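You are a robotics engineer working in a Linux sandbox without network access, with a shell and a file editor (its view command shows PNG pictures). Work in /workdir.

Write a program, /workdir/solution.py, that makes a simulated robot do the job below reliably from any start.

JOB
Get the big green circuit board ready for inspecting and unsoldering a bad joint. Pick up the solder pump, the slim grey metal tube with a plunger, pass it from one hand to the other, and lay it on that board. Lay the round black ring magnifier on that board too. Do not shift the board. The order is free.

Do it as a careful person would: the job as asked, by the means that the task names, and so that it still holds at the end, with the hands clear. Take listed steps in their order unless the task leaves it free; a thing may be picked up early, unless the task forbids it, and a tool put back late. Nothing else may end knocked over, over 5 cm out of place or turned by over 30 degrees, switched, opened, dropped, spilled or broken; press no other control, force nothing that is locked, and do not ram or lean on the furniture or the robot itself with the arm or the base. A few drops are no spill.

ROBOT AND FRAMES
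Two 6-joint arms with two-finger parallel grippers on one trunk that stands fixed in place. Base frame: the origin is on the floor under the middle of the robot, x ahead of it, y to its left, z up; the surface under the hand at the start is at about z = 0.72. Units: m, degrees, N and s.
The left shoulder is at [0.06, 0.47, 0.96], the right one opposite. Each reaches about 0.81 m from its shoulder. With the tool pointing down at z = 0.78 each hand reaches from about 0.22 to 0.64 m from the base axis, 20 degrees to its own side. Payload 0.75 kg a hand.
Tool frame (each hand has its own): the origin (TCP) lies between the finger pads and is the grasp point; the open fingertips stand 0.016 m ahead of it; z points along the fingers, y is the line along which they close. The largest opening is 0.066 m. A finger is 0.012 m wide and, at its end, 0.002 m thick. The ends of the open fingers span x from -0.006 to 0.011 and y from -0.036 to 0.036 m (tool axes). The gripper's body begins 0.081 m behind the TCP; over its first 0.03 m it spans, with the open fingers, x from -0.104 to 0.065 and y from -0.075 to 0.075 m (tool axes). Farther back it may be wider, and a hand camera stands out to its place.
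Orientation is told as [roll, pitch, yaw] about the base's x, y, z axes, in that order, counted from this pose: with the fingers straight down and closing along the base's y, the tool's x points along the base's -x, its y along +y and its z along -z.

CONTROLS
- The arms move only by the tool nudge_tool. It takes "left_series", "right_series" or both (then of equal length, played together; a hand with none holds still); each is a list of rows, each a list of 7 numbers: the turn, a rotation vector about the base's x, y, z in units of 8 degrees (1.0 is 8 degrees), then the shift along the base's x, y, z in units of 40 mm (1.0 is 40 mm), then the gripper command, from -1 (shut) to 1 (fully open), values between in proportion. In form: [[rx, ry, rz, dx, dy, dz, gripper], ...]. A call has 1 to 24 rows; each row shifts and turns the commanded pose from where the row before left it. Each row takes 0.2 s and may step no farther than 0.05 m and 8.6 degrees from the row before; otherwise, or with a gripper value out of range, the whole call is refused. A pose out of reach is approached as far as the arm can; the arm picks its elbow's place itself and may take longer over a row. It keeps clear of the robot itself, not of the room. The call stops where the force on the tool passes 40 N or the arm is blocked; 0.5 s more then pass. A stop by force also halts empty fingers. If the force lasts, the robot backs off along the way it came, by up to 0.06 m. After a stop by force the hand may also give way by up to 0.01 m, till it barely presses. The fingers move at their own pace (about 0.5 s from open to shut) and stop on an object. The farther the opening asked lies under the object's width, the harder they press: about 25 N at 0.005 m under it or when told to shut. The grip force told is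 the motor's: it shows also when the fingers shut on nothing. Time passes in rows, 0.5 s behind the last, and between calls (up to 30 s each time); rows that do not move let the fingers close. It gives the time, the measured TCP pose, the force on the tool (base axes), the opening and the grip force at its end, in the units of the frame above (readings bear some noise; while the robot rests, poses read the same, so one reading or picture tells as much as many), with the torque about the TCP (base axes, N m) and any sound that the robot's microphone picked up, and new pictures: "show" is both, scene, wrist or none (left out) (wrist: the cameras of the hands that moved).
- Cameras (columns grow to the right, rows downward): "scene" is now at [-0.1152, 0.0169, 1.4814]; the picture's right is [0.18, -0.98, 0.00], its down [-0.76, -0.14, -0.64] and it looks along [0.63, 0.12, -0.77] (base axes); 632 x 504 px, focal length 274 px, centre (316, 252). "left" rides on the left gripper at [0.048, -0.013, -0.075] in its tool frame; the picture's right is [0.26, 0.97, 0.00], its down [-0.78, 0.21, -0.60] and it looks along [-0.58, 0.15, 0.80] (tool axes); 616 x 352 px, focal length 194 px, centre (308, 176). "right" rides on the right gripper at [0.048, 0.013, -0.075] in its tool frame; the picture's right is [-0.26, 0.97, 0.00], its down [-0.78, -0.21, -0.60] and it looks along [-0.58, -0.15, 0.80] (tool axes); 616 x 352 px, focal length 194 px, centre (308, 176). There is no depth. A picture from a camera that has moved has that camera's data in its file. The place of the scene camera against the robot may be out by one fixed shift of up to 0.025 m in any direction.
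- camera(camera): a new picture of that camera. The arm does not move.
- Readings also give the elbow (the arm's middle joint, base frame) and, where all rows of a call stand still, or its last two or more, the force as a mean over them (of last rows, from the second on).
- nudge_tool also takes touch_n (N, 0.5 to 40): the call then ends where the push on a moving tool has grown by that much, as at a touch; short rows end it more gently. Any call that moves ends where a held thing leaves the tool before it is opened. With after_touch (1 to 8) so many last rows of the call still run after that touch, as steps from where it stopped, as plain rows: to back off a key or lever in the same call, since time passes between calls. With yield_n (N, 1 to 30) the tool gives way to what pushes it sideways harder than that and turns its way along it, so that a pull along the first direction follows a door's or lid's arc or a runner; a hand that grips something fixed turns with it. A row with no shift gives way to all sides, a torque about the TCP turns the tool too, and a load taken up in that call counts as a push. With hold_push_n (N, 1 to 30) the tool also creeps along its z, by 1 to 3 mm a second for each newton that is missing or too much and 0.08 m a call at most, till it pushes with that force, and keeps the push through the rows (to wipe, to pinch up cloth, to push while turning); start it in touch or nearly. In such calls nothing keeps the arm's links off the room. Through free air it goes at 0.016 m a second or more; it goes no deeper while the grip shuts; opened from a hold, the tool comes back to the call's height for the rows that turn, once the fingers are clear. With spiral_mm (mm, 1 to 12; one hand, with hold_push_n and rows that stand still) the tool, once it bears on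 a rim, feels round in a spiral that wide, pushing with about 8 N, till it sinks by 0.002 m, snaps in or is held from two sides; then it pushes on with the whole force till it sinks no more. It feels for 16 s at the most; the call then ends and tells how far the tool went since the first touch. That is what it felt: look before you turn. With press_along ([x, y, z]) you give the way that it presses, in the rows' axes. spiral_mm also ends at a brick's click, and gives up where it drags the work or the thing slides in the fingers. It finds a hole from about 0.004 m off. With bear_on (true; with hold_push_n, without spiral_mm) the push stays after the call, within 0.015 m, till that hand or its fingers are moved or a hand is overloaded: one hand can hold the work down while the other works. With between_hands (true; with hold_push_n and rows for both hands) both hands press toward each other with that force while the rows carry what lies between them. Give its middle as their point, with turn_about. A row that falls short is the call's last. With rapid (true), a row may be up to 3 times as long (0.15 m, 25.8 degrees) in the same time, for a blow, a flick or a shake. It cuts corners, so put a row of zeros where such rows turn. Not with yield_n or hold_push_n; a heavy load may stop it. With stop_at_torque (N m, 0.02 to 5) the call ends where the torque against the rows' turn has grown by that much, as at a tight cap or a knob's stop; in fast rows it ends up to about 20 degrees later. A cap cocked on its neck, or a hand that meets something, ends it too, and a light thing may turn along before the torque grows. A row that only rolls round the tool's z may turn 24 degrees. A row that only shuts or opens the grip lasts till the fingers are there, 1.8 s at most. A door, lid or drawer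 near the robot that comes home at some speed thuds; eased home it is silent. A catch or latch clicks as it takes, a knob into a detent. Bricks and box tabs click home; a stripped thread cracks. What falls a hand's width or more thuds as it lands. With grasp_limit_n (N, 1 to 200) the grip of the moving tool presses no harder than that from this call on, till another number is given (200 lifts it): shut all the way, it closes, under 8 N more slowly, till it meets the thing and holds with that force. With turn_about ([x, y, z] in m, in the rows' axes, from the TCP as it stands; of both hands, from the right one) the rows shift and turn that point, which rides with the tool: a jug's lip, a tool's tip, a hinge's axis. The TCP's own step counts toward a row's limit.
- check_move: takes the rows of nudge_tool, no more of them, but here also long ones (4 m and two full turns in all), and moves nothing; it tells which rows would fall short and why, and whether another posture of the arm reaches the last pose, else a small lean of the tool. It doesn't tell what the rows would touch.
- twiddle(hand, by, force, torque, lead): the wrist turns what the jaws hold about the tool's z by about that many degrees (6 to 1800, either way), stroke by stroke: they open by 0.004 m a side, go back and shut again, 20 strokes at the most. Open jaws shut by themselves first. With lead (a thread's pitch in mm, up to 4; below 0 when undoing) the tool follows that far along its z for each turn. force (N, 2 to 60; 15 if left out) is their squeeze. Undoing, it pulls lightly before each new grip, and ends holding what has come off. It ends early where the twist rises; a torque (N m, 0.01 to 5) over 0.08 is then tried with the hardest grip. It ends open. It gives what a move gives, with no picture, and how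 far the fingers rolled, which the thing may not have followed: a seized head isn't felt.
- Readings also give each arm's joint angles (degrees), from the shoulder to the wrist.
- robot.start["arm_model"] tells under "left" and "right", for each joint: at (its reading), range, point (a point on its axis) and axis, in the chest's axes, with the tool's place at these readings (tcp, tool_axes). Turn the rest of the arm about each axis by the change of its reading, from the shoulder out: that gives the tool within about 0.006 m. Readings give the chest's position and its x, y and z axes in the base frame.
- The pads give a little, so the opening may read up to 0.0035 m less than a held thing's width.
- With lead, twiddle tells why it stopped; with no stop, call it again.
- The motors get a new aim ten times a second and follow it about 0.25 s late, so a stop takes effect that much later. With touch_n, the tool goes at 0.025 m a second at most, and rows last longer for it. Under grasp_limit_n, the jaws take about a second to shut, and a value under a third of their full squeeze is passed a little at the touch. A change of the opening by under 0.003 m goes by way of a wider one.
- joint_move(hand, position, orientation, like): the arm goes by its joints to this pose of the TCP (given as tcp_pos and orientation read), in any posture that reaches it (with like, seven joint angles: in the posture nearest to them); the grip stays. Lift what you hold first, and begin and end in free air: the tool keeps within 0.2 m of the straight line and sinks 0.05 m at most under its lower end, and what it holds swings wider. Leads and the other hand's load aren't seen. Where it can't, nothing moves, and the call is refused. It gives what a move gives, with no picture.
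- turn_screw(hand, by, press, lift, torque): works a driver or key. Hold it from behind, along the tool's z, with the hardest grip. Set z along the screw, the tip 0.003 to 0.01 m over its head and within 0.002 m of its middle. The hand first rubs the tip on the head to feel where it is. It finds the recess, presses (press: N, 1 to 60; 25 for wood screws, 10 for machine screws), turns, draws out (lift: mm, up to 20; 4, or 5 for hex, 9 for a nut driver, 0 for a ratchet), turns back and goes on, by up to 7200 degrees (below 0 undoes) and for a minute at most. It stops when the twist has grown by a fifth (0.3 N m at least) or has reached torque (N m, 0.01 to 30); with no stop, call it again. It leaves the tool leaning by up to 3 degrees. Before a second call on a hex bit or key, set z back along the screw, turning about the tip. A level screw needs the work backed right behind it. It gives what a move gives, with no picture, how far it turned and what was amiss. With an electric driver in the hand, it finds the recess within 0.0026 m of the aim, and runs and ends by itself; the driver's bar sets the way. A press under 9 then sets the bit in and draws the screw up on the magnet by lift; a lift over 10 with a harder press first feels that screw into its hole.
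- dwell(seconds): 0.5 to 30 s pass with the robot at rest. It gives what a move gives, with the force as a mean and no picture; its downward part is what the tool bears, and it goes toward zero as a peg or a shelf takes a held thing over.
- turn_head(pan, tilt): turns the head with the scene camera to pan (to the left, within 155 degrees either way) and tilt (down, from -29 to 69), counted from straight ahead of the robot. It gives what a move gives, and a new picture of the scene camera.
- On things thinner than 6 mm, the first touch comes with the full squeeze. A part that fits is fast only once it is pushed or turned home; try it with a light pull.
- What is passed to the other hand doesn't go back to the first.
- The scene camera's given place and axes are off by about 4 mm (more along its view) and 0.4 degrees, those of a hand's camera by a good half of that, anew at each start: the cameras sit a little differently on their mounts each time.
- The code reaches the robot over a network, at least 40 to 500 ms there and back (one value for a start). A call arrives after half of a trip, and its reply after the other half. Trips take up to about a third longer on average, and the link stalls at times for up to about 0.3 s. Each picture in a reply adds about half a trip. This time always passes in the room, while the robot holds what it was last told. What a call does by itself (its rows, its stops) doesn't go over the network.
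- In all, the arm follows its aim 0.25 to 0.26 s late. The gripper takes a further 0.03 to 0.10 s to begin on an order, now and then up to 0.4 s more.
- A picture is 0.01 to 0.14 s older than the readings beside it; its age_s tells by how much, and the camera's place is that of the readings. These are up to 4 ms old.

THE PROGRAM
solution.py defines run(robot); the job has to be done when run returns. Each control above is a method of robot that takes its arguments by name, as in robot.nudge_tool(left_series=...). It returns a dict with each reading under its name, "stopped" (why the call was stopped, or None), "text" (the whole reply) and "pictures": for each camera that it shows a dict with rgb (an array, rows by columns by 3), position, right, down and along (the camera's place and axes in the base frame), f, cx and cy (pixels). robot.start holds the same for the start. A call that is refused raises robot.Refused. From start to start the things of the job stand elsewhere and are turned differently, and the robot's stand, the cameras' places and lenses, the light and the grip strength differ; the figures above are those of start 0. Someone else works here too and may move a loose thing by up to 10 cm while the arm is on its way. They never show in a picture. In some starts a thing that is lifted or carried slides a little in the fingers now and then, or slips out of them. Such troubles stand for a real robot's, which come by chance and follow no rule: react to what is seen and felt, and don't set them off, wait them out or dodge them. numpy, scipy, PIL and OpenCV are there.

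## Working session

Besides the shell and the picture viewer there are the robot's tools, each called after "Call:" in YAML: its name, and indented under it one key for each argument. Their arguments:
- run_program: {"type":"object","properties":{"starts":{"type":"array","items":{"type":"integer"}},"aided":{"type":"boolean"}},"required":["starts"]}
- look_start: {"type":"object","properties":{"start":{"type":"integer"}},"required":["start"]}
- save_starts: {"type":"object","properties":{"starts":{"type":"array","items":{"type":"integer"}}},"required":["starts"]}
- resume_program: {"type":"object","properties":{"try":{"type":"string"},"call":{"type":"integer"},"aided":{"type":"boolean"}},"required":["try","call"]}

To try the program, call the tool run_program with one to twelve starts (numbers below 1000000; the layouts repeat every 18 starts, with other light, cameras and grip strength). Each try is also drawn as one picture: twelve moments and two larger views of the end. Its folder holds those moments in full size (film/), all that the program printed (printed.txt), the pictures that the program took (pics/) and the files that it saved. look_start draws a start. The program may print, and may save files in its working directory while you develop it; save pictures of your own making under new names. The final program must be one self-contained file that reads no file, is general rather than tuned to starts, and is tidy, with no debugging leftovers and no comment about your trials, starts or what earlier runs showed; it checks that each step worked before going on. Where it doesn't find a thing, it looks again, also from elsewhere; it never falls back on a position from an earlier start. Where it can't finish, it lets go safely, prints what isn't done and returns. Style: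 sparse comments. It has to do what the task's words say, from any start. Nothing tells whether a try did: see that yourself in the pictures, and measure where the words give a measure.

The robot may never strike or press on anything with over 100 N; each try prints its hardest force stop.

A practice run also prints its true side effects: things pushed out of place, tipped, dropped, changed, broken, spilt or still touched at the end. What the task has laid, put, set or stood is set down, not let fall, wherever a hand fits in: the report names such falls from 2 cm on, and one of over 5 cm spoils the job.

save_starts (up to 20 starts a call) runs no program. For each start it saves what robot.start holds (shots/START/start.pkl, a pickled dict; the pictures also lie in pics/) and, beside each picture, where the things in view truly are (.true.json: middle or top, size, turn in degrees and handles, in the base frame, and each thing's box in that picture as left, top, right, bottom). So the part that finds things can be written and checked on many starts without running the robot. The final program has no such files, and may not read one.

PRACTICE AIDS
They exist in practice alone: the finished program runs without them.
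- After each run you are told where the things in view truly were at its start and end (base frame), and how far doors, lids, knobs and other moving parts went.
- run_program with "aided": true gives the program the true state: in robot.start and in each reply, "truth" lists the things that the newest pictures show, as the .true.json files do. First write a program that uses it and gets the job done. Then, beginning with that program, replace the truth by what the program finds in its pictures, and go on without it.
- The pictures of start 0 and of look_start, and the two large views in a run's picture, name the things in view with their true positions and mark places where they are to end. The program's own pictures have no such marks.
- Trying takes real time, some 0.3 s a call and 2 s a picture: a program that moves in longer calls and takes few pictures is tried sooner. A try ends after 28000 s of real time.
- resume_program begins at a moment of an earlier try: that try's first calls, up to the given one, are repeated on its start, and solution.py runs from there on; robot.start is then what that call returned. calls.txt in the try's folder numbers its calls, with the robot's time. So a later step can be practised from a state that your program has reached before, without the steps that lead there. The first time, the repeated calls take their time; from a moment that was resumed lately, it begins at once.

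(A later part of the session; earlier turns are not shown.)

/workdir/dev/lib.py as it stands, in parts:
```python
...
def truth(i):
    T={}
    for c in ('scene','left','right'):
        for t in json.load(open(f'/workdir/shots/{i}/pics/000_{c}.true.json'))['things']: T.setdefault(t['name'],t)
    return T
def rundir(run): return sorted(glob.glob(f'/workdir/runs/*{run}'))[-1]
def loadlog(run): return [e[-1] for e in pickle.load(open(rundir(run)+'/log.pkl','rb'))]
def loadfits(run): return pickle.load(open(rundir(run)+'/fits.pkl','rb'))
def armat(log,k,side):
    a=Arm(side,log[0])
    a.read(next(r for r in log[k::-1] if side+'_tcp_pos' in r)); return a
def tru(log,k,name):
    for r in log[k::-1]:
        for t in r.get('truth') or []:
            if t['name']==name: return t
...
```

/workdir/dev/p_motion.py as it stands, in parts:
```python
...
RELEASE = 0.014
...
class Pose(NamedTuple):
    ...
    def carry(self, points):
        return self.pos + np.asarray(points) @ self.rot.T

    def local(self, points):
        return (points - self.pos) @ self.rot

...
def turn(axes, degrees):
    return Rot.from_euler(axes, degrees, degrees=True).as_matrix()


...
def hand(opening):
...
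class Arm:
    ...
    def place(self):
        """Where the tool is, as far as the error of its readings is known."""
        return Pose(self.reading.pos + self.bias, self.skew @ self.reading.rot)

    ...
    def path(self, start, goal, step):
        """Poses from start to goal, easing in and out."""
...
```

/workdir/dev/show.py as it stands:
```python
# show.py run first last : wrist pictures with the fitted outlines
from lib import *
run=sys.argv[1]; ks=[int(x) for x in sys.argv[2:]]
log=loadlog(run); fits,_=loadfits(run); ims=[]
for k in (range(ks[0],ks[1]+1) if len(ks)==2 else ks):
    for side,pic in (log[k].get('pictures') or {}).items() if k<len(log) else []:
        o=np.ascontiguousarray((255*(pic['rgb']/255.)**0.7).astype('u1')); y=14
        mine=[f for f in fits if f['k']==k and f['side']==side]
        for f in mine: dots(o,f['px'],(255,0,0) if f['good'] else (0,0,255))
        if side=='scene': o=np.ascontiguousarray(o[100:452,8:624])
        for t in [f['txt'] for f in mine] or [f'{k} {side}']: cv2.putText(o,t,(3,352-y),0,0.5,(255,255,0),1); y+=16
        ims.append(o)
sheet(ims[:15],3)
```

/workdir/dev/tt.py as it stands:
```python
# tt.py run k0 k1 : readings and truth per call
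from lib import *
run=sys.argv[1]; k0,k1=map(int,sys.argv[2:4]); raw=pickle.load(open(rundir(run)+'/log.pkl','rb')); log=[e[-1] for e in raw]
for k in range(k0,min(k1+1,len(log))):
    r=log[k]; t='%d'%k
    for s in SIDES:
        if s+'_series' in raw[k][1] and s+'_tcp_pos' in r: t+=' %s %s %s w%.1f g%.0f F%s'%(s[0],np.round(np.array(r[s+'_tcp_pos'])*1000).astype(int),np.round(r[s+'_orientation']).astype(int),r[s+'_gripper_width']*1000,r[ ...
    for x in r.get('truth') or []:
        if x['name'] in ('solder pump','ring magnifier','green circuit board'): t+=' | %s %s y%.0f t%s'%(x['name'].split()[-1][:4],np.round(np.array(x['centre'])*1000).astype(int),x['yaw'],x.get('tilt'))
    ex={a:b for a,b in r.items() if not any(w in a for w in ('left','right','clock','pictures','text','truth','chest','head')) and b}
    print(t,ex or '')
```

Call:
run_program:
  starts: [37,39,43,44,45,46]
  aided: true

```text
start 37: the program ran to its end; ended at 160 s after 56 calls; force stops 0; side effects: none; picture: runs/011_start37/film.png
truly, at the start (base frame, m): solder pump middle [0.406, -0.175, 0.73], turned 145.0 degrees; green circuit board middle [0.453, -0.067, 0.785], turned -106.0 degrees; ring magnifier middle [0.431, 0.282, 0.728], turned -118.0 degrees; blue film capacitor middle [0.44, 0.031, 0.752], turned -49.0 degrees; black eight microfarad capacitor middle [0.429, 0.025, 0.733], turned -89.0 degrees; open parts tub middle [0.47, 0.0, 0.755], turned -90.0 degrees; solder pump plunger middle [0.473, -0.221, 0.73], slid to -0.0 (shut 0.0, open 0.032); brown four microfarad capacitor middle [0.52, 0.036, 0.755], turned -17.0 degrees; black wire offcut middle [0.573, -0.214, 0.726]; hand coil of solder middle [0.629, -0.231, 0.728], turned -78.0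 degrees
truly, at the end (base frame, m): solder pump middle [0.4, -0.019, 0.813], turned 123.0 degrees; green circuit board middle [0.453, -0.067, 0.785], turned -106.0 degrees; ring magnifier middle [0.321, -0.041, 0.81], turned 80.0 degrees; solder pump plunger middle [0.444, -0.088, 0.81], slid to -0.0 (shut 0.0, open 0.032); black wire offcut middle [0.573, -0.214, 0.726]; rusty flat file middle [0.665, -0.394, 0.726], turned 164.0 degrees; red screwdriver middle [0.763, -0.368, 0.736], turned -6.0 degrees; hand coil of solder middle [0.629, -0.231, 0.728], turned -78.0 degrees; forty-seven ohm resistor middle [0.6, 0.543, 0.725], turned -82.0 degrees; blue film capacitor middle [0.44, 0.031, 0.752], turned -49.0 degrees; brown four microfarad capacitor middle [0.52, 0.036, 0.755], turned -17.0 degrees
truly, parts that move: solder pump plunger slides from 0 (shut) to 32 (open) mm: -0 at the start, -0 to -0 on the way, -0 at the end; solder pump button slides from 0 (shut) to 3 (open) mm: -0 at the start, -0 to -0 on the way, -0 at the end; long-nose pliers handle turns from 0 (shut) to 32 (open) degrees: -0 at the start, -0 to -0 on the way, -0 at the end

start 39: the program ran to its end; ended at 206 s after 69 calls; force stops 0; side effects: none; picture: runs/011_start39/film.png
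truly, at the start (base frame, m): solder pump middle [0.457, -0.361, 0.73], turned 112.0 degrees; green circuit board middle [0.503, -0.067, 0.785], turned -106.0 degrees; ring magnifier middle [0.385, 0.158, 0.728], turned -149.0 degrees; solder pump plunger middle [0.488, -0.436, 0.73], slid to -0.0 (shut 0.0, open 0.032); blue film capacitor middle [0.49, 0.031, 0.752], turned -49.0 degrees; black eight microfarad capacitor middle [0.479, 0.025, 0.733], turned -89.0 degrees; open parts tub middle [0.52, 0.0, 0.755], turned -90.0 degrees; black wire offcut middle [0.623, -0.214, 0.726]; black point-three microfarad capacitor middle [0.521, 0.031, 0.732], turned -87.0 degrees; brown four microfarad capacitor middle [0.57, 0.036, 0.755], turned -17.0 degrees; brown five microfarad capacitor middle [0.567, 0.027, 0.734], turned -9.0 degrees; hand coil of solder middle [0.679, -0.231, 0.728], turned -78.0 degrees; rusty flat file middle [0.715, -0.394, 0.726], turned 164.0 degrees; red screwdriver middle [0.813, -0.368, 0.736], turned -6.0 degrees; terminal strip middle [0.777, -0.381, 0.73], turned -85.0 degrees; wire strippers middle [0.796, -0.459, 0.732], turned -62.0 degrees
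truly, at the end (base frame, m): solder pump middle [0.447, -0.02, 0.813], turned 127.0 degrees; green circuit board middle [0.503, -0.067, 0.785], turned -106.0 degrees; ring magnifier middle [0.38, -0.039, 0.81], turned -83.0 degrees; solder pump plunger middle [0.496, -0.085, 0.81], slid to -0.0 (shut 0.0, open 0.032); black wire offcut middle [0.623, -0.214, 0.726]; forty-seven ohm resistor middle [0.65, 0.543, 0.725], turned -82.0 degrees
truly, parts that move: solder pump plunger slides from 0 (shut) to 32 (open) mm: -0 at the start, -0 to -0 on the way, -0 at the end; solder pump button slides from 0 (shut) to 3 (open) mm: -0 at the start, -0 to -0 on the way, -0 at the end; wire strippers handle turns from 0 (shut) to 32 (open) degrees: -0 at the start, -0 to -0 on the way, -0 at the end; long-nose pliers handle turns from 0 (shut) to 32 (open) degrees: -0 at the start, -0 to -0 on the way, -0 at the end
Setback: the solder pump slipped out

start 43: the program ran to its end; ended at 162 s after 59 calls; force stops 0; side effects: none; picture: runs/011_start43/film.png
truly, at the start (base frame, m): solder pump middle [0.49, -0.446, 0.73], turned -13.0 degrees; green circuit board middle [0.453, -0.117, 0.785], turned -106.0 degrees; ring magnifier middle [0.342, 0.231, 0.728], turned -118.0 degrees; blue film capacitor middle [0.44, -0.019, 0.752], turned -49.0 degrees; black eight microfarad capacitor middle [0.429, -0.025, 0.733], turned -89.0 degrees; solder pump plunger middle [0.41, -0.429, 0.73], slid to -0.0 (shut 0.0, open 0.032); open parts tub middle [0.47, -0.05, 0.755], turned -90.0 degrees; black point-three microfarad capacitor middle [0.471, -0.019, 0.732], turned -87.0 degrees; brown four microfarad capacitor middle [0.52, -0.014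, 0.755], turned -17.0 degrees; brown five microfarad capacitor middle [0.517, -0.023, 0.734], turned -9.0 degrees; black wire offcut middle [0.573, -0.264, 0.726]; hand coil of solder middle [0.629, -0.281, 0.728], turned -78.0 degrees; long-nose pliers handle middle [0.64, -0.029, 0.732], turned to -0.0 degrees (shut 0.0, open 32.0); long-nose pliers middle [0.654, -0.017, 0.732], turned 92.0 degrees
truly, at the end (base frame, m): solder pump middle [0.404, -0.066, 0.813], turned 126.0 degrees; green circuit board middle [0.45, -0.118, 0.785], turned -104.0 degrees; ring magnifier middle [0.32, -0.1, 0.81], turned 141.0 degrees; solder pump plunger middle [0.452, -0.132, 0.81], slid to -0.0 (shut 0.0, open 0.032); black wire offcut middle [0.573, -0.264, 0.726]; forty-seven ohm resistor middle [0.6, 0.493, 0.725], turned -82.0 degrees; hand coil of solder middle [0.629, -0.281, 0.728], turned -78.0 degrees; rusty flat file middle [0.665, -0.444, 0.726], turned 164.0 degrees; red screwdriver middle [0.763, -0.418, 0.736], turned -6.0 degrees; open parts tub middle [0.47, -0.05, 0.755], turned -90.0 degrees
truly, parts that move: solder pump plunger slides from 0 (shut) to 32 (open) mm: -0 at the start, -0 to -0 on the way, -0 at the end; long-nose pliers handle turns from 0 (shut) to 32 (open) degrees: -0 at the start, -0 to -0 on the way, -0 at the end; solder pump button slides from 0 (shut) to 3 (open) mm: -0 at the start, -0 to -0 on the way, -0 at the end; wire strippers handle turns from 0 (shut) to 32 (open) degrees: -0 at the start, -0 to -0 on the way, -0 at the end

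start 44: the program ran to its end; ended at 172 s after 61 calls; force stops 0; side effects: none; picture: runs/011_start44/film.png
truly, at the start (base frame, m): solder pump middle [0.603, -0.379, 0.73], turned -89.0 degrees; green circuit board middle [0.553, -0.017, 0.785], turned -106.0 degrees; ring magnifier middle [0.502, 0.401, 0.728], turned -41.0 degrees; open parts tub middle [0.57, 0.05, 0.755], turned -90.0 degrees; black point-three microfarad capacitor middle [0.571, 0.081, 0.732], turned -87.0 degrees; brown four microfarad capacitor middle [0.62, 0.086, 0.755], turned -17.0 degrees; brown five microfarad capacitor middle [0.617, 0.077, 0.734], turned -9.0 degrees; solder pump plunger middle [0.602, -0.297, 0.73], slid to -0.0 (shut 0.0, open 0.032)
truly, at the end (base frame, m): solder pump middle [0.505, 0.037, 0.812], turned 136.0 degrees; green circuit board middle [0.553, -0.017, 0.785], turned -106.0 degrees; ring magnifier middle [0.428, 0.009, 0.809], turned -111.0 degrees; blue film capacitor middle [0.54, 0.081, 0.752], turned -49.0 degrees; black eight microfarad capacitor middle [0.529, 0.075, 0.733], turned -89.0 degrees; black point-three microfarad capacitor middle [0.571, 0.081, 0.732], turned -87.0 degrees
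truly, parts that move: solder pump plunger slides from 0 (shut) to 32 (open) mm: -0 at the start, -0 to -0 on the way, -0 at the end; solder pump button slides from 0 (shut) to 3 (open) mm: -0 at the start, -0 to -0 on the way, -0 at the end; wire strippers handle turns from 0 (shut) to 32 (open) degrees: -0 at the start, -0 to -0 on the way, -0 at the end; crocodile clip jaw turns from 0 (shut) to 24 (open) degrees: -0 at the start, -0 to -0 on the way, -0 at the end; long-nose pliers handle turns from 0 (shut) to 32 (open) degrees: -0 at the start, -0 to -0 on the way, -0 at the end
Setback: the ring magnifier is no longer where it was

start 45: the program ran to its end; ended at 167 s after 57 calls; force stops 0; side effects: none; picture: runs/011_start45/film.png
truly, at the start (base frame, m): solder pump middle [0.363, -0.208, 0.73], turned 16.0 degrees; green circuit board middle [0.453, -0.067, 0.785], turned -106.0 degrees; ring magnifier middle [0.394, 0.148, 0.728], turned 119.0 degrees; blue film capacitor middle [0.44, 0.031, 0.752], turned -49.0 degrees; solder pump plunger middle [0.285, -0.231, 0.73], slid to -0.0 (shut 0.0, open 0.032); black eight microfarad capacitor middle [0.429, 0.025, 0.733], turned -89.0 degrees; black wire offcut middle [0.573, -0.214, 0.726]; open parts tub middle [0.47, 0.0, 0.755], turned -90.0 degrees; black point-three microfarad capacitor middle [0.471, 0.031, 0.732], turned -87.0 degrees; brown four microfarad capacitor middle [0.52, 0.036, 0.755], turned -17.0 degrees; hand coil of solder middle [0.629, -0.231, 0.728], turned -78.0 degrees; brown five microfarad capacitor middle [0.517, 0.027, 0.734], turned -9.0 degrees; red screwdriver middle [0.763, -0.368, 0.736], turned -6.0 degrees; rusty flat file middle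 [0.665, -0.394, 0.726], turned 164.0 degrees; terminal strip middle [0.727, -0.381, 0.73], turned -85.0 degrees; long-nose pliers handle middle [0.64, 0.021, 0.732], turned to -0.0 degrees (shut 0.0, open 32.0)
truly, at the end (base frame, m): solder pump middle [0.405, -0.015, 0.813], turned 127.0 degrees; green circuit board middle [0.452, -0.067, 0.785], turned -105.0 degrees; ring magnifier middle [0.323, -0.046, 0.81], turned 150.0 degrees; solder pump plunger middle [0.454, -0.08, 0.81], slid to -0.0 (shut 0.0, open 0.032); black wire offcut middle [0.573, -0.214, 0.726]; rusty flat file middle [0.665, -0.394, 0.726], turned 164.0 degrees; blue film capacitor middle [0.44, 0.031, 0.752], turned -49.0 degrees; forty-seven ohm resistor middle [0.6, 0.543, 0.725], turned -82.0 degrees; hand coil of solder middle [0.629, -0.231, 0.728], turned -78.0 degrees; red screwdriver middle [0.763, -0.368, 0.736], turned -6.0 degrees; black eight microfarad capacitor middle [0.429, 0.025, 0.733], turned -89.0 degrees; brown four microfarad capacitor middle [0.52, 0.036, 0.755], turned -17.0 degrees
truly, parts that move: solder pump plunger slides from 0 (shut) to 32 (open) mm: -0 at the start, -0 to -0 on the way, -0 at the end; long-nose pliers handle turns from 0 (shut) to 32 (open) degrees: -0 at the start, -0 to -0 on the way, -0 at the end; solder pump button slides from 0 (shut) to 3 (open) mm: -0 at the start, -0 to -0 on the way, -0 at the end

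start 46: the program ran to its end; ended at 171 s after 56 calls; force stops 0; side effects: none; picture: runs/011_start46/film.png
truly, at the start (base frame, m): solder pump middle [0.54, -0.214, 0.73], turned 173.0 degrees; green circuit board middle [0.503, -0.067, 0.785], turned -106.0 degrees; ring magnifier middle [0.355, 0.245, 0.728], turned -141.0 degrees; blue film capacitor middle [0.49, 0.031, 0.752], turned -49.0 degrees; black eight microfarad capacitor middle [0.479, 0.025, 0.733], turned -89.0 degrees; solder pump plunger middle [0.621, -0.224, 0.731], slid to -0.0 (shut 0.0, open 0.032); black wire offcut middle [0.623, -0.214, 0.726]; open parts tub middle [0.52, 0.0, 0.755], turned -90.0 degrees; black point-three microfarad capacitor middle [0.521, 0.031, 0.732], turned -87.0 degrees; brown four microfarad capacitor middle [0.57, 0.036, 0.755], turned -17.0 degrees; hand coil of solder middle [0.679, -0.231, 0.728], turned -78.0 degrees; brown five microfarad capacitor middle [0.567, 0.027, 0.734], turned -9.0 degrees; red screwdriver middle [0.813, -0.368, 0.736], turned -6.0 degrees; rusty flat file middle [0.715, -0.394, 0.726], turned 164.0 degrees
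truly, at the end (base frame, m): solder pump middle [0.448, -0.013, 0.812], turned 129.0 degrees; green circuit board middle [0.503, -0.067, 0.785], turned -106.0 degrees; ring magnifier middle [0.372, -0.043, 0.809], turned 90.0 degrees; solder pump plunger middle [0.5, -0.076, 0.81], slid to -0.0 (shut 0.0, open 0.032); black wire offcut middle [0.623, -0.214, 0.726]; blue film capacitor middle [0.49, 0.031, 0.752], turned -49.0 degrees
truly, parts that move: solder pump plunger slides from 0 (shut) to 32 (open) mm: -0 at the start, -0 to -0 on the way, -0 at the end; solder pump button slides from 0 (shut) to 3 (open) mm: -0 at the start, -0 to -0 on the way, -0 at the end; long-nose pliers handle turns from 0 (shut) to 32 (open) degrees: -0 at the start, -0 to -0 on the way, -0 at the end
```

```bash
cd /workdir/dev; cat > bs.py <<'EOF'
# when did the board move?
from lib import *
for run in sorted(glob.glob('/workdir/runs/'+sys.argv[1])):
    log=loadlog(os.path.basename(run)); last=None; out=[]
    for k,r in enumerate(log):
        for t in r.get('truth') or []:
            if t['name']=='green circuit board':
                cur=(*np.round(np.array(t['centre'])*1000,1),t['yaw'],t.get('tilt'))
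                if last and cur!=last: out.append('%d:%s'%(k,np.round(np.subtract(cur,last),1)))
                last=cur
    print(os.path.basename(run),*out)
EOF
python bs.py '01[01]_*'; grep -v plan ../runs/011_start43/dbg.txt | sed -n '/take miss/,$p' | grep -v ' s magn'
```

```text
010_start36 49:[ 0.  0.  0.  0. -1.]
010_start37
010_start39
010_start40 57:[ 0.  0.  0.  0. -1.] 58:[0. 0. 0. 0. 1.]
010_start42 29:[-1.  0.  0.  0.  0.]
011_start37
011_start39 64:[ 0.  0.  0.  0. -1.] 65:[0. 0. 0. 0. 1.]
011_start43 32:[ 0.  0. -1.  0. -1.] 33:[-3. -1.  1.  2.  0.] 34:[0. 0. 0. 0. 1.]
011_start44 58:[ 0.  0.  0.  0. -1.]
011_start45 34:[-1.  0. -1.  1. -1.] 35:[0. 0. 1. 0. 1.]
011_start46 53:[ 0.  0.  0.  0. -1.]
  take miss [-0.2 -0.1 -0.2]
27 l boar 0.54 u0.37 s0.31 z0.4 bias [13.5  2.5  5.7] skew [0.3 1.9 1.4]
27 l pump 0.68 u0.58 s0.69 z1.0 hold [-21.1   0.4  12. ] s -25.2 pitch 13.1 w 20.2
28 l boar 0.63 u0.50 s0.34 z0.7 bias [10.6  1.5  4. ] skew [-0.3  1.6  1.7]
28 l pump 0.69 u0.63 s0.67 z0.2 hold [-20.7   0.1  11.8] s -24.8 pitch 13.5 w 20.3
29 l boar 0.58 u0.50 s0.31 z0.3 bias [10.6  1.6  3.7] skew [-0.5  1.7  1.8]
29 l pump 0.66 u0.66 s0.68 z0.3 hold [-20.1   0.   11.2] s -24.1 pitch 13.8 w 20.3
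  gap 27.0
30 l boar 0.52 u0.65 s0.30 z0.2 bias [10.5  1.9  3.8] skew [-0.6  1.7  1.7]
30 l pump 0.66 u0.70 s0.69 z0.2 hold [-20.5  -0.2  11.1] s -24.4 pitch 13.4 w 20.3
  gap 11.1
31 l boar 0.48 u0.61 s0.27 z0.7 bias [10.2  2.4  3.1] skew [-0.6  1.7  1.8]
31 l pump 0.63 u0.70 s0.67 z0.5 hold [-20.8  -0.1  11.6] s -24.8 pitch 12.7 w 20.3
  gap 4.6
32 l boar 0.48 u0.62 s0.28 z0.8 bias [10.2  2.1  4. ] skew [-0.5  1.8  1.8]
32 l pump 0.66 u0.66 s0.69 z0.4 hold [-20.8   0.4  12.3] s -24.9 pitch 12.1 w 20.3
  gap 2.3
35 l boar 0.65 u0.60 s0.79 z2.1 bias [15.5  3.4  3.9] skew [-0.1  1.3 -0.1]
35 l pump 0.67 u0.54 s1.00 z1.2 at [418. -64. 812.] yaw -56 d [ 5.8 -0.2 -1.4]
39 l magn 0.80 u0.10 s1.00 z1.1 at [352. 235. 730.] yaw -0 d [ 4.1 -2.8  2. ]
39 l magn 0.46 u0.37 s0.77 z1.1 BAD at [262. 246. 733.] yaw -0 d [-3.1  3.7  4.6]
39 l magn 0.38 u0.42 s0.50 z0.8 BAD at [264. 288. 727.] yaw 0 d [-4.4  1.7 -1.3]
40 l magn 0.74 u0.10 s1.00 z0.9 at [353. 231. 733.] yaw 36 d [ 1.3 -4.5  4.6]
41 l magn 0.73 u0.11 s1.00 z0.5 at [353. 230. 733.] yaw 36 d [-0.3 -0.3 -0.1]
42 l magn 0.66 u0.27 s1.00 z0.5 at [354. 231. 731.] yaw 36 d [ 0.8  0.4 -1.1]
  grip miss [-0.4 -0.5  2.9]
  grip miss [-0.3 -1.1 -0.1] [-8.3, 6.4, 8.5]
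47 l magn 0.76 u0.23 s0.88 z0.9 hold [ 1.7 -1.2 10.9] s -3.8 pitch 18.6 w 52.5
50 l boar 0.55 u0.65 s0.57 z1.0 bias [14.2  5.9  5.3] skew [-0.2  1.6 -0.1]
50 l magn 0.83 u0.52 s0.91 z0.7 hold [ 2.2 -0.2 11.7] s -3.6 pitch 18.7 w 52.5
51 l boar 0.53 u0.65 s0.58 z0.9 bias [13.7  6.7  4.7] skew [-0.1  1.8  0.1]
51 l magn 0.83 u0.44 s0.91 z0.1 hold [ 2.1 -0.3 11.4] s -3.5 pitch 18.5 w 52.5
  gap 25.3
52 l boar 0.52 u0.63 s0.60 z0.4 bias [13.6  6.7  4.3] skew [-0.   1.7 -0.1]
52 l magn 0.80 u0.58 s0.91 z0.2 hold [ 2.1 -0.3 11.2] s -3.6 pitch 19.6 w 52.5
  gap 12.0
53 l boar 0.51 u0.64 s0.60 z0.5 bias [13.3  6.8  4.1] skew [-0.1  1.6 -0.3]
53 l magn 0.79 u0.64 s0.91 z0.4 hold [ 2.1  0.3 10.9] s -3.6 pitch 19.9 w 52.5
  gap 5.6
54 l boar 0.49 u0.65 s0.58 z0.3 bias [13.4  7.   4.2] skew [ 0.   1.6 -0.3]
54 l magn 0.76 u0.64 s0.91 z0.3 hold [ 1.9 -0.1 11.1] s -3.9 pitch 19.6 w 52.5
  gap 3.2
57 l boar 0.66 u0.74 s0.89 z1.0 bias [15.6  4.   3.9] skew [ 0.   1.5 -0.3]
57 l pump 0.67 u0.58 s1.00 z0.9 at [420. -64. 809.] yaw -56 d [ 1.2  0.1 -4.9]
57 l magn 0.84 u0.52 s1.00 z0.7 at [334. -91. 814.] yaw -65 d [0.6 0.4 3.3]
```

```bash
cd /workdir/dev; python tt.py 011_start43 29 35 | cut -d'|' -f1-3; python tt.py 011_start45 31 36| cut -d'|' -f1-3; grep -v plan ../runs/011_start45/dbg.txt | grep -E '^(3[0-5]) |gap'; python show.py 011_start43 30 32 35
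```

```text
29 l [390 -50 845] [  3 -12 -59] w20.3 g33 F[ 6 -8  5] | pump [404 -68 839] y124 t114 | boar [ 453 -117  785] y-106 t3 
30 l [391 -49 829] [  3 -12 -59] w20.3 g33 F[0 0 4] | pump [405 -67 823] y124 t115 | boar [ 453 -117  785] y-106 t3 
31 l [390 -48 824] [  3 -12 -59] w20.3 g32 F[ 6 -8  4] | pump [404 -66 817] y124 t115 | boar [ 453 -117  785] y-106 t3 
32 l [390 -48 821] [  3 -12 -59] w20.3 g33 F[-5  9  4] | pump [404 -65 814] y124 t115 | boar [ 453 -117  784] y-106 t2 
33 l [390 -47 820] [  3 -12 -59] w34.1 g0 F[  6 -10   0] | pump [404 -65 812] y126 t91 | boar [ 450 -118  785] y-104 t2 
34 l [391 -50 877] [  3 -12 -59] w34.1 g0 F[-2  6 -8] | pump [404 -66 813] y126 t92 | boar [ 450 -118  785] y-104 t3 
35 l [373 -25 945] [  2 -17 -59] w66.0 g0 F[ 15 -26   3] | pump [404 -66 813] y126 t92 | boar [ 450 -118  785] y-104 t3 
31 l [392   0 830] [  3  -9 -59] w19.0 g33 F[ 3 -4  5] | pump [403 -16 824] y125 t116 | boar [453 -67 785] y-106 t3 
32 l [392   0 824] [  3  -9 -59] w19.0 g33 F[ 1 -1  5] | pump [403 -16 819] y125 t116 | boar [453 -67 785] y-106 t3 
33 l [392   0 822] [  3  -9 -59] w19.0 g34 F[ 2 -4  5] | pump [403 -16 816] y125 t116 | boar [453 -67 785] y-106 t3 
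34 l [392   0 821] [  3  -9 -59] w33.0 g0 F[1 0 5] | pump [405 -15 812] y127 t92 | boar [452 -67 784] y-105 t2 
35 l [392  -1 877] [  3  -9 -59] w33.0 g0 F[ 0  1 -8] | pump [405 -15 813] y127 t92 | boar [452 -67 785] y-105 t3 
36 l [387  14 950] [  1  -8 -58] w65.9 g0 F[ -2   1 -10] | pump [405 -15 813] y127 t92 | boar [452 -67 785] y-105 t3 
30 l boar 0.56 u0.50 s0.30 z0.5 bias [-0.7  6.1  3.1] skew [-0.4  1.   4.1]
30 l pump 0.66 u0.61 s0.64 z0.3 hold [-17.7   1.6   8.8] s -21.2 pitch 13.2 w 19.0
  gap 24.1
31 l boar 0.50 u0.50 s0.27 z0.5 bias [-0.9  6.4  2.9] skew [-0.5  0.9  4.3]
31 l pump 0.62 u0.62 s0.62 z0.4 hold [-17.8   1.2   9.1] s -21.4 pitch 13.3 w 19.0
  gap 11.1
32 l boar 0.48 u0.50 s0.26 z0.4 bias [-0.9  6.6  3.4] skew [-0.5  0.9  4.3]
32 l pump 0.59 u0.64 s0.64 z0.4 hold [-18.    1.6   8.9] s -21.5 pitch 12.9 w 19.0
  gap 5.9
33 l boar 0.46 u0.50 s0.25 z0.3 bias [-1.2  6.6  3.6] skew [-0.4  0.9  4.4]
33 l pump 0.59 u0.62 s0.64 z0.1 hold [-18.2   1.7   9.2] s -21.7 pitch 12.9 w 19.0
  gap 3.5
  gap 23.0
  gap 12.0
  gap 6.0
  gap 2.7
```

View /workdir/dev/m.png

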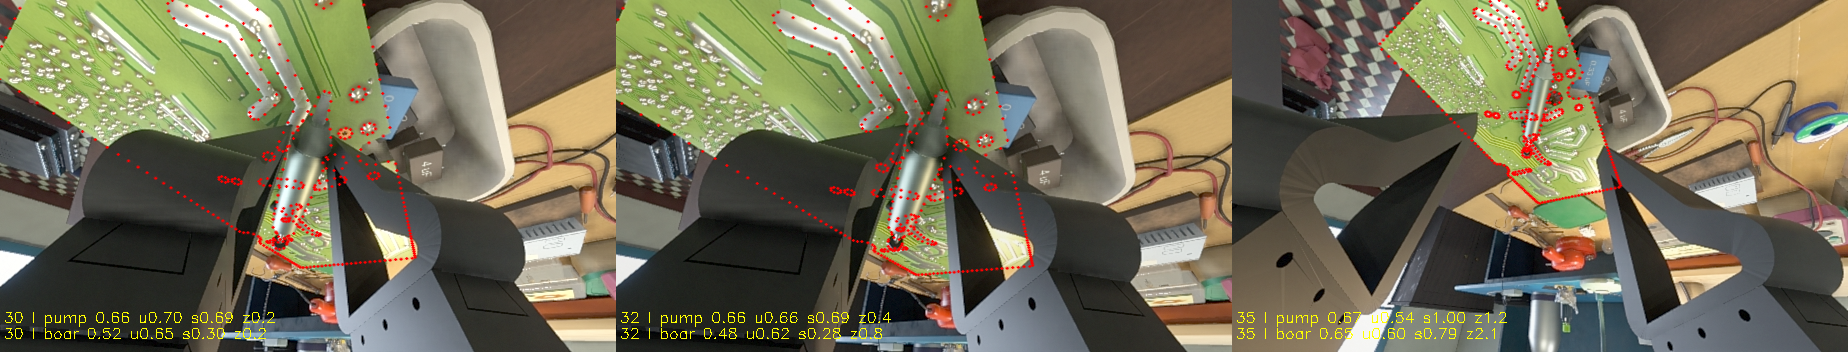

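```bash
cd /workdir/dev; cat > gp.py <<'EOF'
# estimated against true heights during the lay
from lib import *
for run in sorted(glob.glob('/workdir/runs/'+sys.argv[1])):
    name=os.path.basename(run); log=loadlog(name); fits,board=loadfits(name); board=Pose(*board)
    for thing in (Pump,Ring):
        F=[f for f in fits if f['held'] and f['shape']==thing.NAME and f['side']=='left' and board.local(f['pose'][0])[2]<0.028 and abs(board.local(f['pose'][0])[1])<0.08 and board.local(f['pose'][0])[2]>0]
        if not F: continue
        end=tru(log,len(log)-1,thing.NAME); b=tru(log,0,'green circuit board'); B=Pose(np.r_[b['centre'][:2],0.801],turn('ZYX',[-16,1,2.5]))
        rest=B.local(np.array(end['centre']))[2]; t='%s %s rest %.1f'%(name,thing.NAME[:4],rest*1000)
        E=[]
        for f in F:
            est=board.local(f['pose'][0])[2]; true=B.local(np.array(tru(log,f['k'],thing.NAME)['centre']))[2]; E.append(est-true)
        f=F[-1]; arm=armat(log,f['k'],'left'); place=Pose(*f['place']); tips=board.local(place.carry(hand(thing.WIDTH+RELEASE)))[:,2].min()
        low=board.local(Pose(*f['pose']).carry(thing.BULK))[:,2].min()
        print(t,'est-true',np.round(np.array(E)*1000,1),'tips %.1f low %.1f'%(tips*1000,low*1000),'true gap %.1f'%((true-rest)*1000))
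EOF
python gp.py '01[01]_*'
```

```text
010_start36 sold rest 9.4 est-true [-0.1  0.8 -0. ] tips 3.7 low 2.5 true gap 5.0
010_start36 ring rest 6.9 est-true [2.5 3.7 3.3] tips 4.4 low 2.7 true gap 1.0
010_start37 sold rest 9.2 est-true [1.3 1.4 0.9] tips 3.9 low 1.5 true gap 2.1
010_start40 sold rest 10.4 est-true [1.2 1.  0.9] tips 4.1 low 3.0 true gap 2.0
010_start40 ring rest 7.0 est-true [3.6 3.4 5. ] tips 6.8 low 2.8 true gap 0.0
010_start42 sold rest 10.3 est-true [ 1.7 -1.8 -2.6] tips 5.1 low 3.1 true gap 7.0
011_start37 sold rest 9.5 est-true [ 0.8  0.8 -0.1] tips 3.2 low 2.6 true gap 3.9
011_start37 ring rest 7.1 est-true [3.6 3.2 3.3] tips 6.9 low 3.4 true gap 1.0
011_start39 sold rest 9.5 est-true [0.1 0.7 1.5] tips 4.3 low 2.5 true gap 2.8
011_start39 ring rest 7.1 est-true [3.5 4.5 4.5] tips 4.3 low 3.1 true gap 0.0
011_start43 sold rest 9.4 est-true [3.4 2.6 2.7] tips 2.6 low 2.3 true gap 1.0
011_start43 ring rest 7.6 est-true [2.7 3.4 2.9] tips 4.8 low 3.2 true gap 1.1
011_start44 sold rest 8.2 est-true [-0.6  0.2  0.2  0.1] tips 4.7 low 3.4 true gap 5.2
011_start44 ring rest 6.2 est-true [2.4 2.8 3.2] tips 4.9 low 3.0 true gap 2.0
011_start45 sold rest 9.3 est-true [2.6 2.6 3. ] tips 3.5 low 3.8 true gap 3.0
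011_start45 ring rest 7.4 est-true [3.2 3.3 2.8] tips 8.6 low 2.7 true gap 1.0
011_start46 sold rest 8.2 est-true [-0.6 -0.2  0.1 -1. ] tips 1.9 low -1.8 true gap 2.0
011_start46 ring rest 6.2 est-true [3.1 2.8 2.6] tips 4.0 low 2.6 true gap 2.0
```

```bash
cd /workdir/dev; grep -v plan ../runs/011_start46/dbg.txt | sed -n '/grip miss/,/ s magn/p' | cut -c1-120; python tt.py 011_start46 28 35 | cut -d'|' -f1-2; echo; grep -v plan ../runs/011_start39/dbg.txt | grep -B8 -A8 SETB| cut -c1-120; python tt.py 011_start39 8 16 | cut -d'|' -f1-2; python -c "
from lib import *
print(truth(0)['ring magnifier'],truth(0)['solder pump'])"
```

```text
  grip miss [ 0.2 -0.4  4.1]
  grip miss [-0.7  0.6  0.5] [-15.2, -6.3, 7.1]
12 r boar 0.51 u0.50 s0.21 z0.6 bias [-13.1  23.   -0.3] skew [ 2.4  1.3 -4.6]
12 r pump 0.74 u0.37 s0.58 z0.4 hold [21.5  0.5  7.8] s 18.6 pitch 6.3 w 19.1
14 r boar 0.53 u0.62 s0.21 z2.5 bias [-15.   12.5  -2.2] skew [ 0.3  5.4 -4.7]
14 r pump 0.58 u0.74 s0.55 z0.6 hold [22.3  0.8  9.5] s 19.2 pitch 5.9 w 19.1
16 l boar 0.62 u0.56 s0.70 z1.5 bias [-18.5  16.9  -2.5] skew [ 2.1 -2.9  0.6]
16 l pump 0.67 u0.34 s1.00 z1.6 at [423. -23. 876.] yaw -22 d [-2.9 -2.4  3. ]
17 l boar 0.52 u0.57 s0.55 z0.4 bias [-17.9  16.8  -2.7] skew [ 1.9 -2.7  0.5]
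17 l pump 0.62 u0.36 s1.00 z1.8 at [424. -24. 876.] yaw -22 d [-1.9 -3.7  3.3]
18 l boar 0.49 u0.60 s0.50 z0.3 bias [-17.8  16.6  -2.9] skew [ 1.9 -2.6  0.6]
18 l pump 0.61 u0.33 s1.00 z1.8 at [424. -24. 876.] yaw -22 d [-2.  -3.6  3.5]
  take miss [-0.3 -0.2 -0.1]
24 l boar 0.53 u0.50 s0.26 z0.4 bias [-17.4  16.7  -2.9] skew [ 1.6 -2.5  0.6]
24 l pump 0.63 u0.32 s0.67 z1.5 hold [-20.2  -1.6  13. ] s -24.2 pitch 10.8 w 19.1
25 l boar 0.66 u0.50 s0.39 z2.0 bias [-15.5  10.3   2.9] skew [-0.7 -1.9 -1.4]
25 l pump 0.68 u0.50 s0.67 z0.6 hold [-19.8  -1.4  13.5] s -24.0 pitch 10.7 w 19.1
26 l boar 0.56 u0.50 s0.31 z0.5 bias [-15.9  11.4   3.2] skew [-0.9 -1.7 -1.4]
26 l pump 0.61 u0.49 s0.67 z0.3 hold [-20.2  -1.8  13.9] s -24.4 pitch 10.6 w 19.2
  gap 23.9
27 l boar 0.47 u0.50 s0.28 z0.4 bias [-16.3  11.3   3. ] skew [-0.9 -1.6 -1.5]
27 l pump 0.62 u0.46 s0.67 z0.1 hold [-20.2  -1.8  13.8] s -24.4 pitch 10.5 w 19.2
  gap 10.6
28 l boar 0.45 u0.50 s0.26 z0.4 bias [-16.2  11.6   3.2] skew [-0.9 -1.7 -1.3]
28 l pump 0.62 u0.39 s0.66 z0.2 hold [-20.5  -2.   13.3] s -24.5 pitch 10.4 w 19.2
  gap 7.9
29 l boar 0.45 u0.50 s0.25 z0.3 bias [-16.2  11.4   3.3] skew [-0.9 -1.8 -1.4]
29 l pump 0.61 u0.43 s0.67 z0.2 hold [-20.3  -1.7  13. ] s -24.3 pitch 10.3 w 19.2
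  gap 4.2
30 l boar 0.46 u0.50 s0.25 z0.8 bias [-16.8  11.7   2.8] skew [-1.1 -1.8 -1.6]
30 l pump 0.61 u0.44 s0.67 z0.5 hold [-19.6  -1.8  13.8] s -24.0 pitch 11.7 w 19.2
  gap -1.8
33 l boar 0.61 u0.63 s0.81 z0.6 bias [-15.8  10.8   4. ] skew [-0.7 -2.1 -1.4]
33 l pump 0.70 u0.47 s1.00 z0.6 at [434.   3. 811.] yaw -51 d [-0.2 -1.4 -2.3]
35 s magn 0.76 u0.12 s1.00 z0.7 at [343. 264. 728.] yaw 0 d [-4.6 -0.1  0. ]
  grip miss [ 0.6 -0.8  4.8]
  grip miss [ 0.3 -0.2 -0.9] [-3.5, 2.9, 6.5]
45 l magn 0.70 u0.38 s0.87 z1.2 hold [ 2.4 -1.8 10.5] s -2.5 pitch 16.9 w 52.4
48 l boar 0.56 u0.72 s0.56 z0.8 bias [-18.4  10.5   4.2] skew [-1.3 -1.7 -1.3]
48 l magn 0.84 u0.54 s0.87 z0.2 hold [ 3.3 -1.7 10.4] s -2.2 pitch 18.1 w 52.3
49 l boar 0.52 u0.72 s0.55 z0.6 bias [-18.7  10.5   5. ] skew [-1.3 -1.6 -1.6]
49 l magn 0.83 u0.61 s0.87 z0.2 hold [ 3.3 -1.9 10.8] s -2.4 pitch 17.9 w 52.3
  gap 23.1
50 l boar 0.52 u0.71 s0.57 z0.5 bias [-19.3  10.1   4.7] skew [-1.3 -1.6 -1.5]
50 l magn 0.82 u0.54 s0.87 z0.1 hold [ 3.2 -1.8 10.6] s -2.3 pitch 18.0 w 52.3
  gap 11.2
51 l boar 0.52 u0.61 s0.58 z0.1 bias [-19.3  10.1   4.8] skew [-1.3 -1.6 -1.6]
51 l magn 0.79 u0.64 s0.88 z0.1 hold [ 3.4 -1.9 10.7] s -2.3 pitch 18.1 w 52.3
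  gap 5.9
52 l boar 0.53 u0.50 s0.55 z0.3 bias [-19.5  10.4   4.9] skew [-1.4 -1.7 -1.5]
52 l magn 0.79 u0.66 s0.86 z0.1 hold [ 3.2 -1.8 10.6] s -2.3 pitch 18.0 w 52.3
  gap 2.6
55 l boar 0.64 u0.68 s0.89 z1.1 bias [-15.7   9.4   3.8] skew [-0.5 -2.  -1.1]
55 l pump 0.66 u0.50 s1.00 z0.3 at [434.   4. 813.] yaw -51 d [-0.5  0.9 -1. ]
55 l magn 0.83 u0.52 s1.00 z0.7 at [359. -23. 813.] yaw -111 d [1.2 0.6 2.8]
28 l [440   9 829] [  1  -7 -50] w19.2 g33 F[ 5 -4  5] | pump [450 -14 822] y128 t94 
29 l [440  10 825] [  1  -7 -50] w19.2 g34 F[ 4 -6  6] | pump [450 -14 818] y128 t94 
30 l [439  10 821] [  1  -6 -50] w19.2 g33 F[-9 11  2] | pump [449 -13 814] y128 t94 
31 l [439  10 820] [  1  -6 -50] w32.9 g0 F[ 7 -9  1] | pump [448 -13 813] y129 t92 
32 l [441   7 879] [  1  -7 -50] w32.9 g0 F[-1  1 -8] | pump [448 -13 813] y129 t92 
33 l [418  33 941] [  0 -14 -49] w66.0 g0 F[ 16 -20   2] | pump [448 -13 813] y129 t92 
34 l [ 378  350 1029] [-29   1  -8] w66.0 g0 F[14 -2  1] | pump [448 -13 813] y129 t92 
35 | pump [448 -13 813] y129 t92 

4 r pump 0.28 u0.26 s0.56 z0.7 BAD at [ 445. -317.  732.] yaw -91 d [-1.5 -5.4  2.4]
4 r pump 0.21 u0.26 s0.58 z0.8 BAD at [ 471. -435.  731.] yaw -73 d [-3.3  2.2  1. ]
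4 r pump 0.12 u0.26 s0.61 z0.5 BAD at [ 481. -462.  731.] yaw 104 d [-0.   2.3  0.6]
5 r pump 0.73 u0.20 s0.84 z0.4 at [ 449. -368.  733.] yaw -69 d [1.6 2.1 3. ]
6 r pump 0.75 u0.26 s0.83 z0.3 at [ 448. -368.  732.] yaw -69 d [-0.4 -0.2 -0.7]
7 r pump 0.70 u0.29 s0.79 z0.3 at [ 448. -368.  732.] yaw -70 d [-0.1  0.1 -0.2]
  grip miss [-0.6  2.   2.8]
  grip miss [-0.1  0.   0.5] [-8.5, -3.3, 5.5]
## SETBACK 12 the solder pump slipped out
17 r pump 0.76 u0.12 s1.00 z0.8 at [ 433. -375.  733.] yaw -72 d [ 0.8 -0.2  3. ]
17 r pump 0.56 u0.14 s1.00 z1.1 at [ 440. -396.  733.] yaw 108 d [0.5 5.5 2.6]
17 r pump 0.56 u0.13 s1.00 z3.0 at [ 439. -397.  735.] yaw 108 d [-6.7 19.6  5.1]
17 r pump 0.76 u0.12 s1.00 z2.3 at [ 433. -375.  734.] yaw -72 d [-6.  14.3  3.6]
17 r pump 0.52 u0.13 s1.00 z5.6 at [ 428. -371.  747.] yaw -72 d [  9.8 -38.7  17.4]
17 r pump 0.32 u0.18 s1.00 z0.9 BAD at [ 428. -359.  731.] yaw 108 d [2.7 0.6 1.2]
18 r pump 0.73 u0.23 s0.84 z0.5 at [ 434. -373.  733.] yaw -72 d [1.6 1.4 2.5]
19 r pump 0.75 u0.26 s0.85 z0.3 at [ 434. -374.  732.] yaw -73 d [-0.1 -0.4 -0.4]
8 r [ 465 -382  744] [  0   2 -71] w36.0 g0 F[-9 -2  5] | pump [ 457 -361  730] y112 t0 
9 r [ 467 -382  742] [  0   2 -72] w27.9 g0 F[-8 -3  6] | pump [ 457 -361  730] y112 t0 
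10 r [ 468 -382  742] [  0   2 -72] w17.9 g29 F[-13  -3   5] | pump [ 459 -360  730] y112 t0 
11 r [ 470 -381  783] [  0   2 -72] w0.0 g22 F[-1  0 -9] | pump [ 443 -366  730] y109 t118 
12 | pump [ 443 -366  730] y109 t118 
13 r [ 470 -381  784] [  0   2 -72] w0.0 g23 F[-6 -2  0] | pump [ 443 -366  730] y109 t118 
14 r [ 470 -381  783] [  0   2 -72] w0.0 g23 F[-5 -2 -1] | pump [ 443 -366  730] y109 t118 
15 r [ 471 -381  783] [  1   2 -72] w36.1 g0 F[-4  0  0] | pump [ 443 -366  730] y109 t118 
16 r [ 470 -381  842] [  0   2 -72] w36.1 g0 F[-1  0 -9] | pump [ 443 -366  730] y109 t118 
{'name': 'ring magnifier', 'centre': [0.55, 0.216, 0.728], 'size': [0.055, 0.06, 0.016], 'yaw': -40.0, 'tilt': 0, 'foot_top_z': [0.72, 0.736], 'box': [293, 233, 308, 247]} {'name': 'solder pump', 'centre': [0.513, -0.298, 0.73], 'size': [0.107, 0.019, 0.02], 'yaw': 157.0, 'tilt': 0, 'foot_top_z': [0.72, 0.74], 'box': [438, 255, 452, 278]}
```

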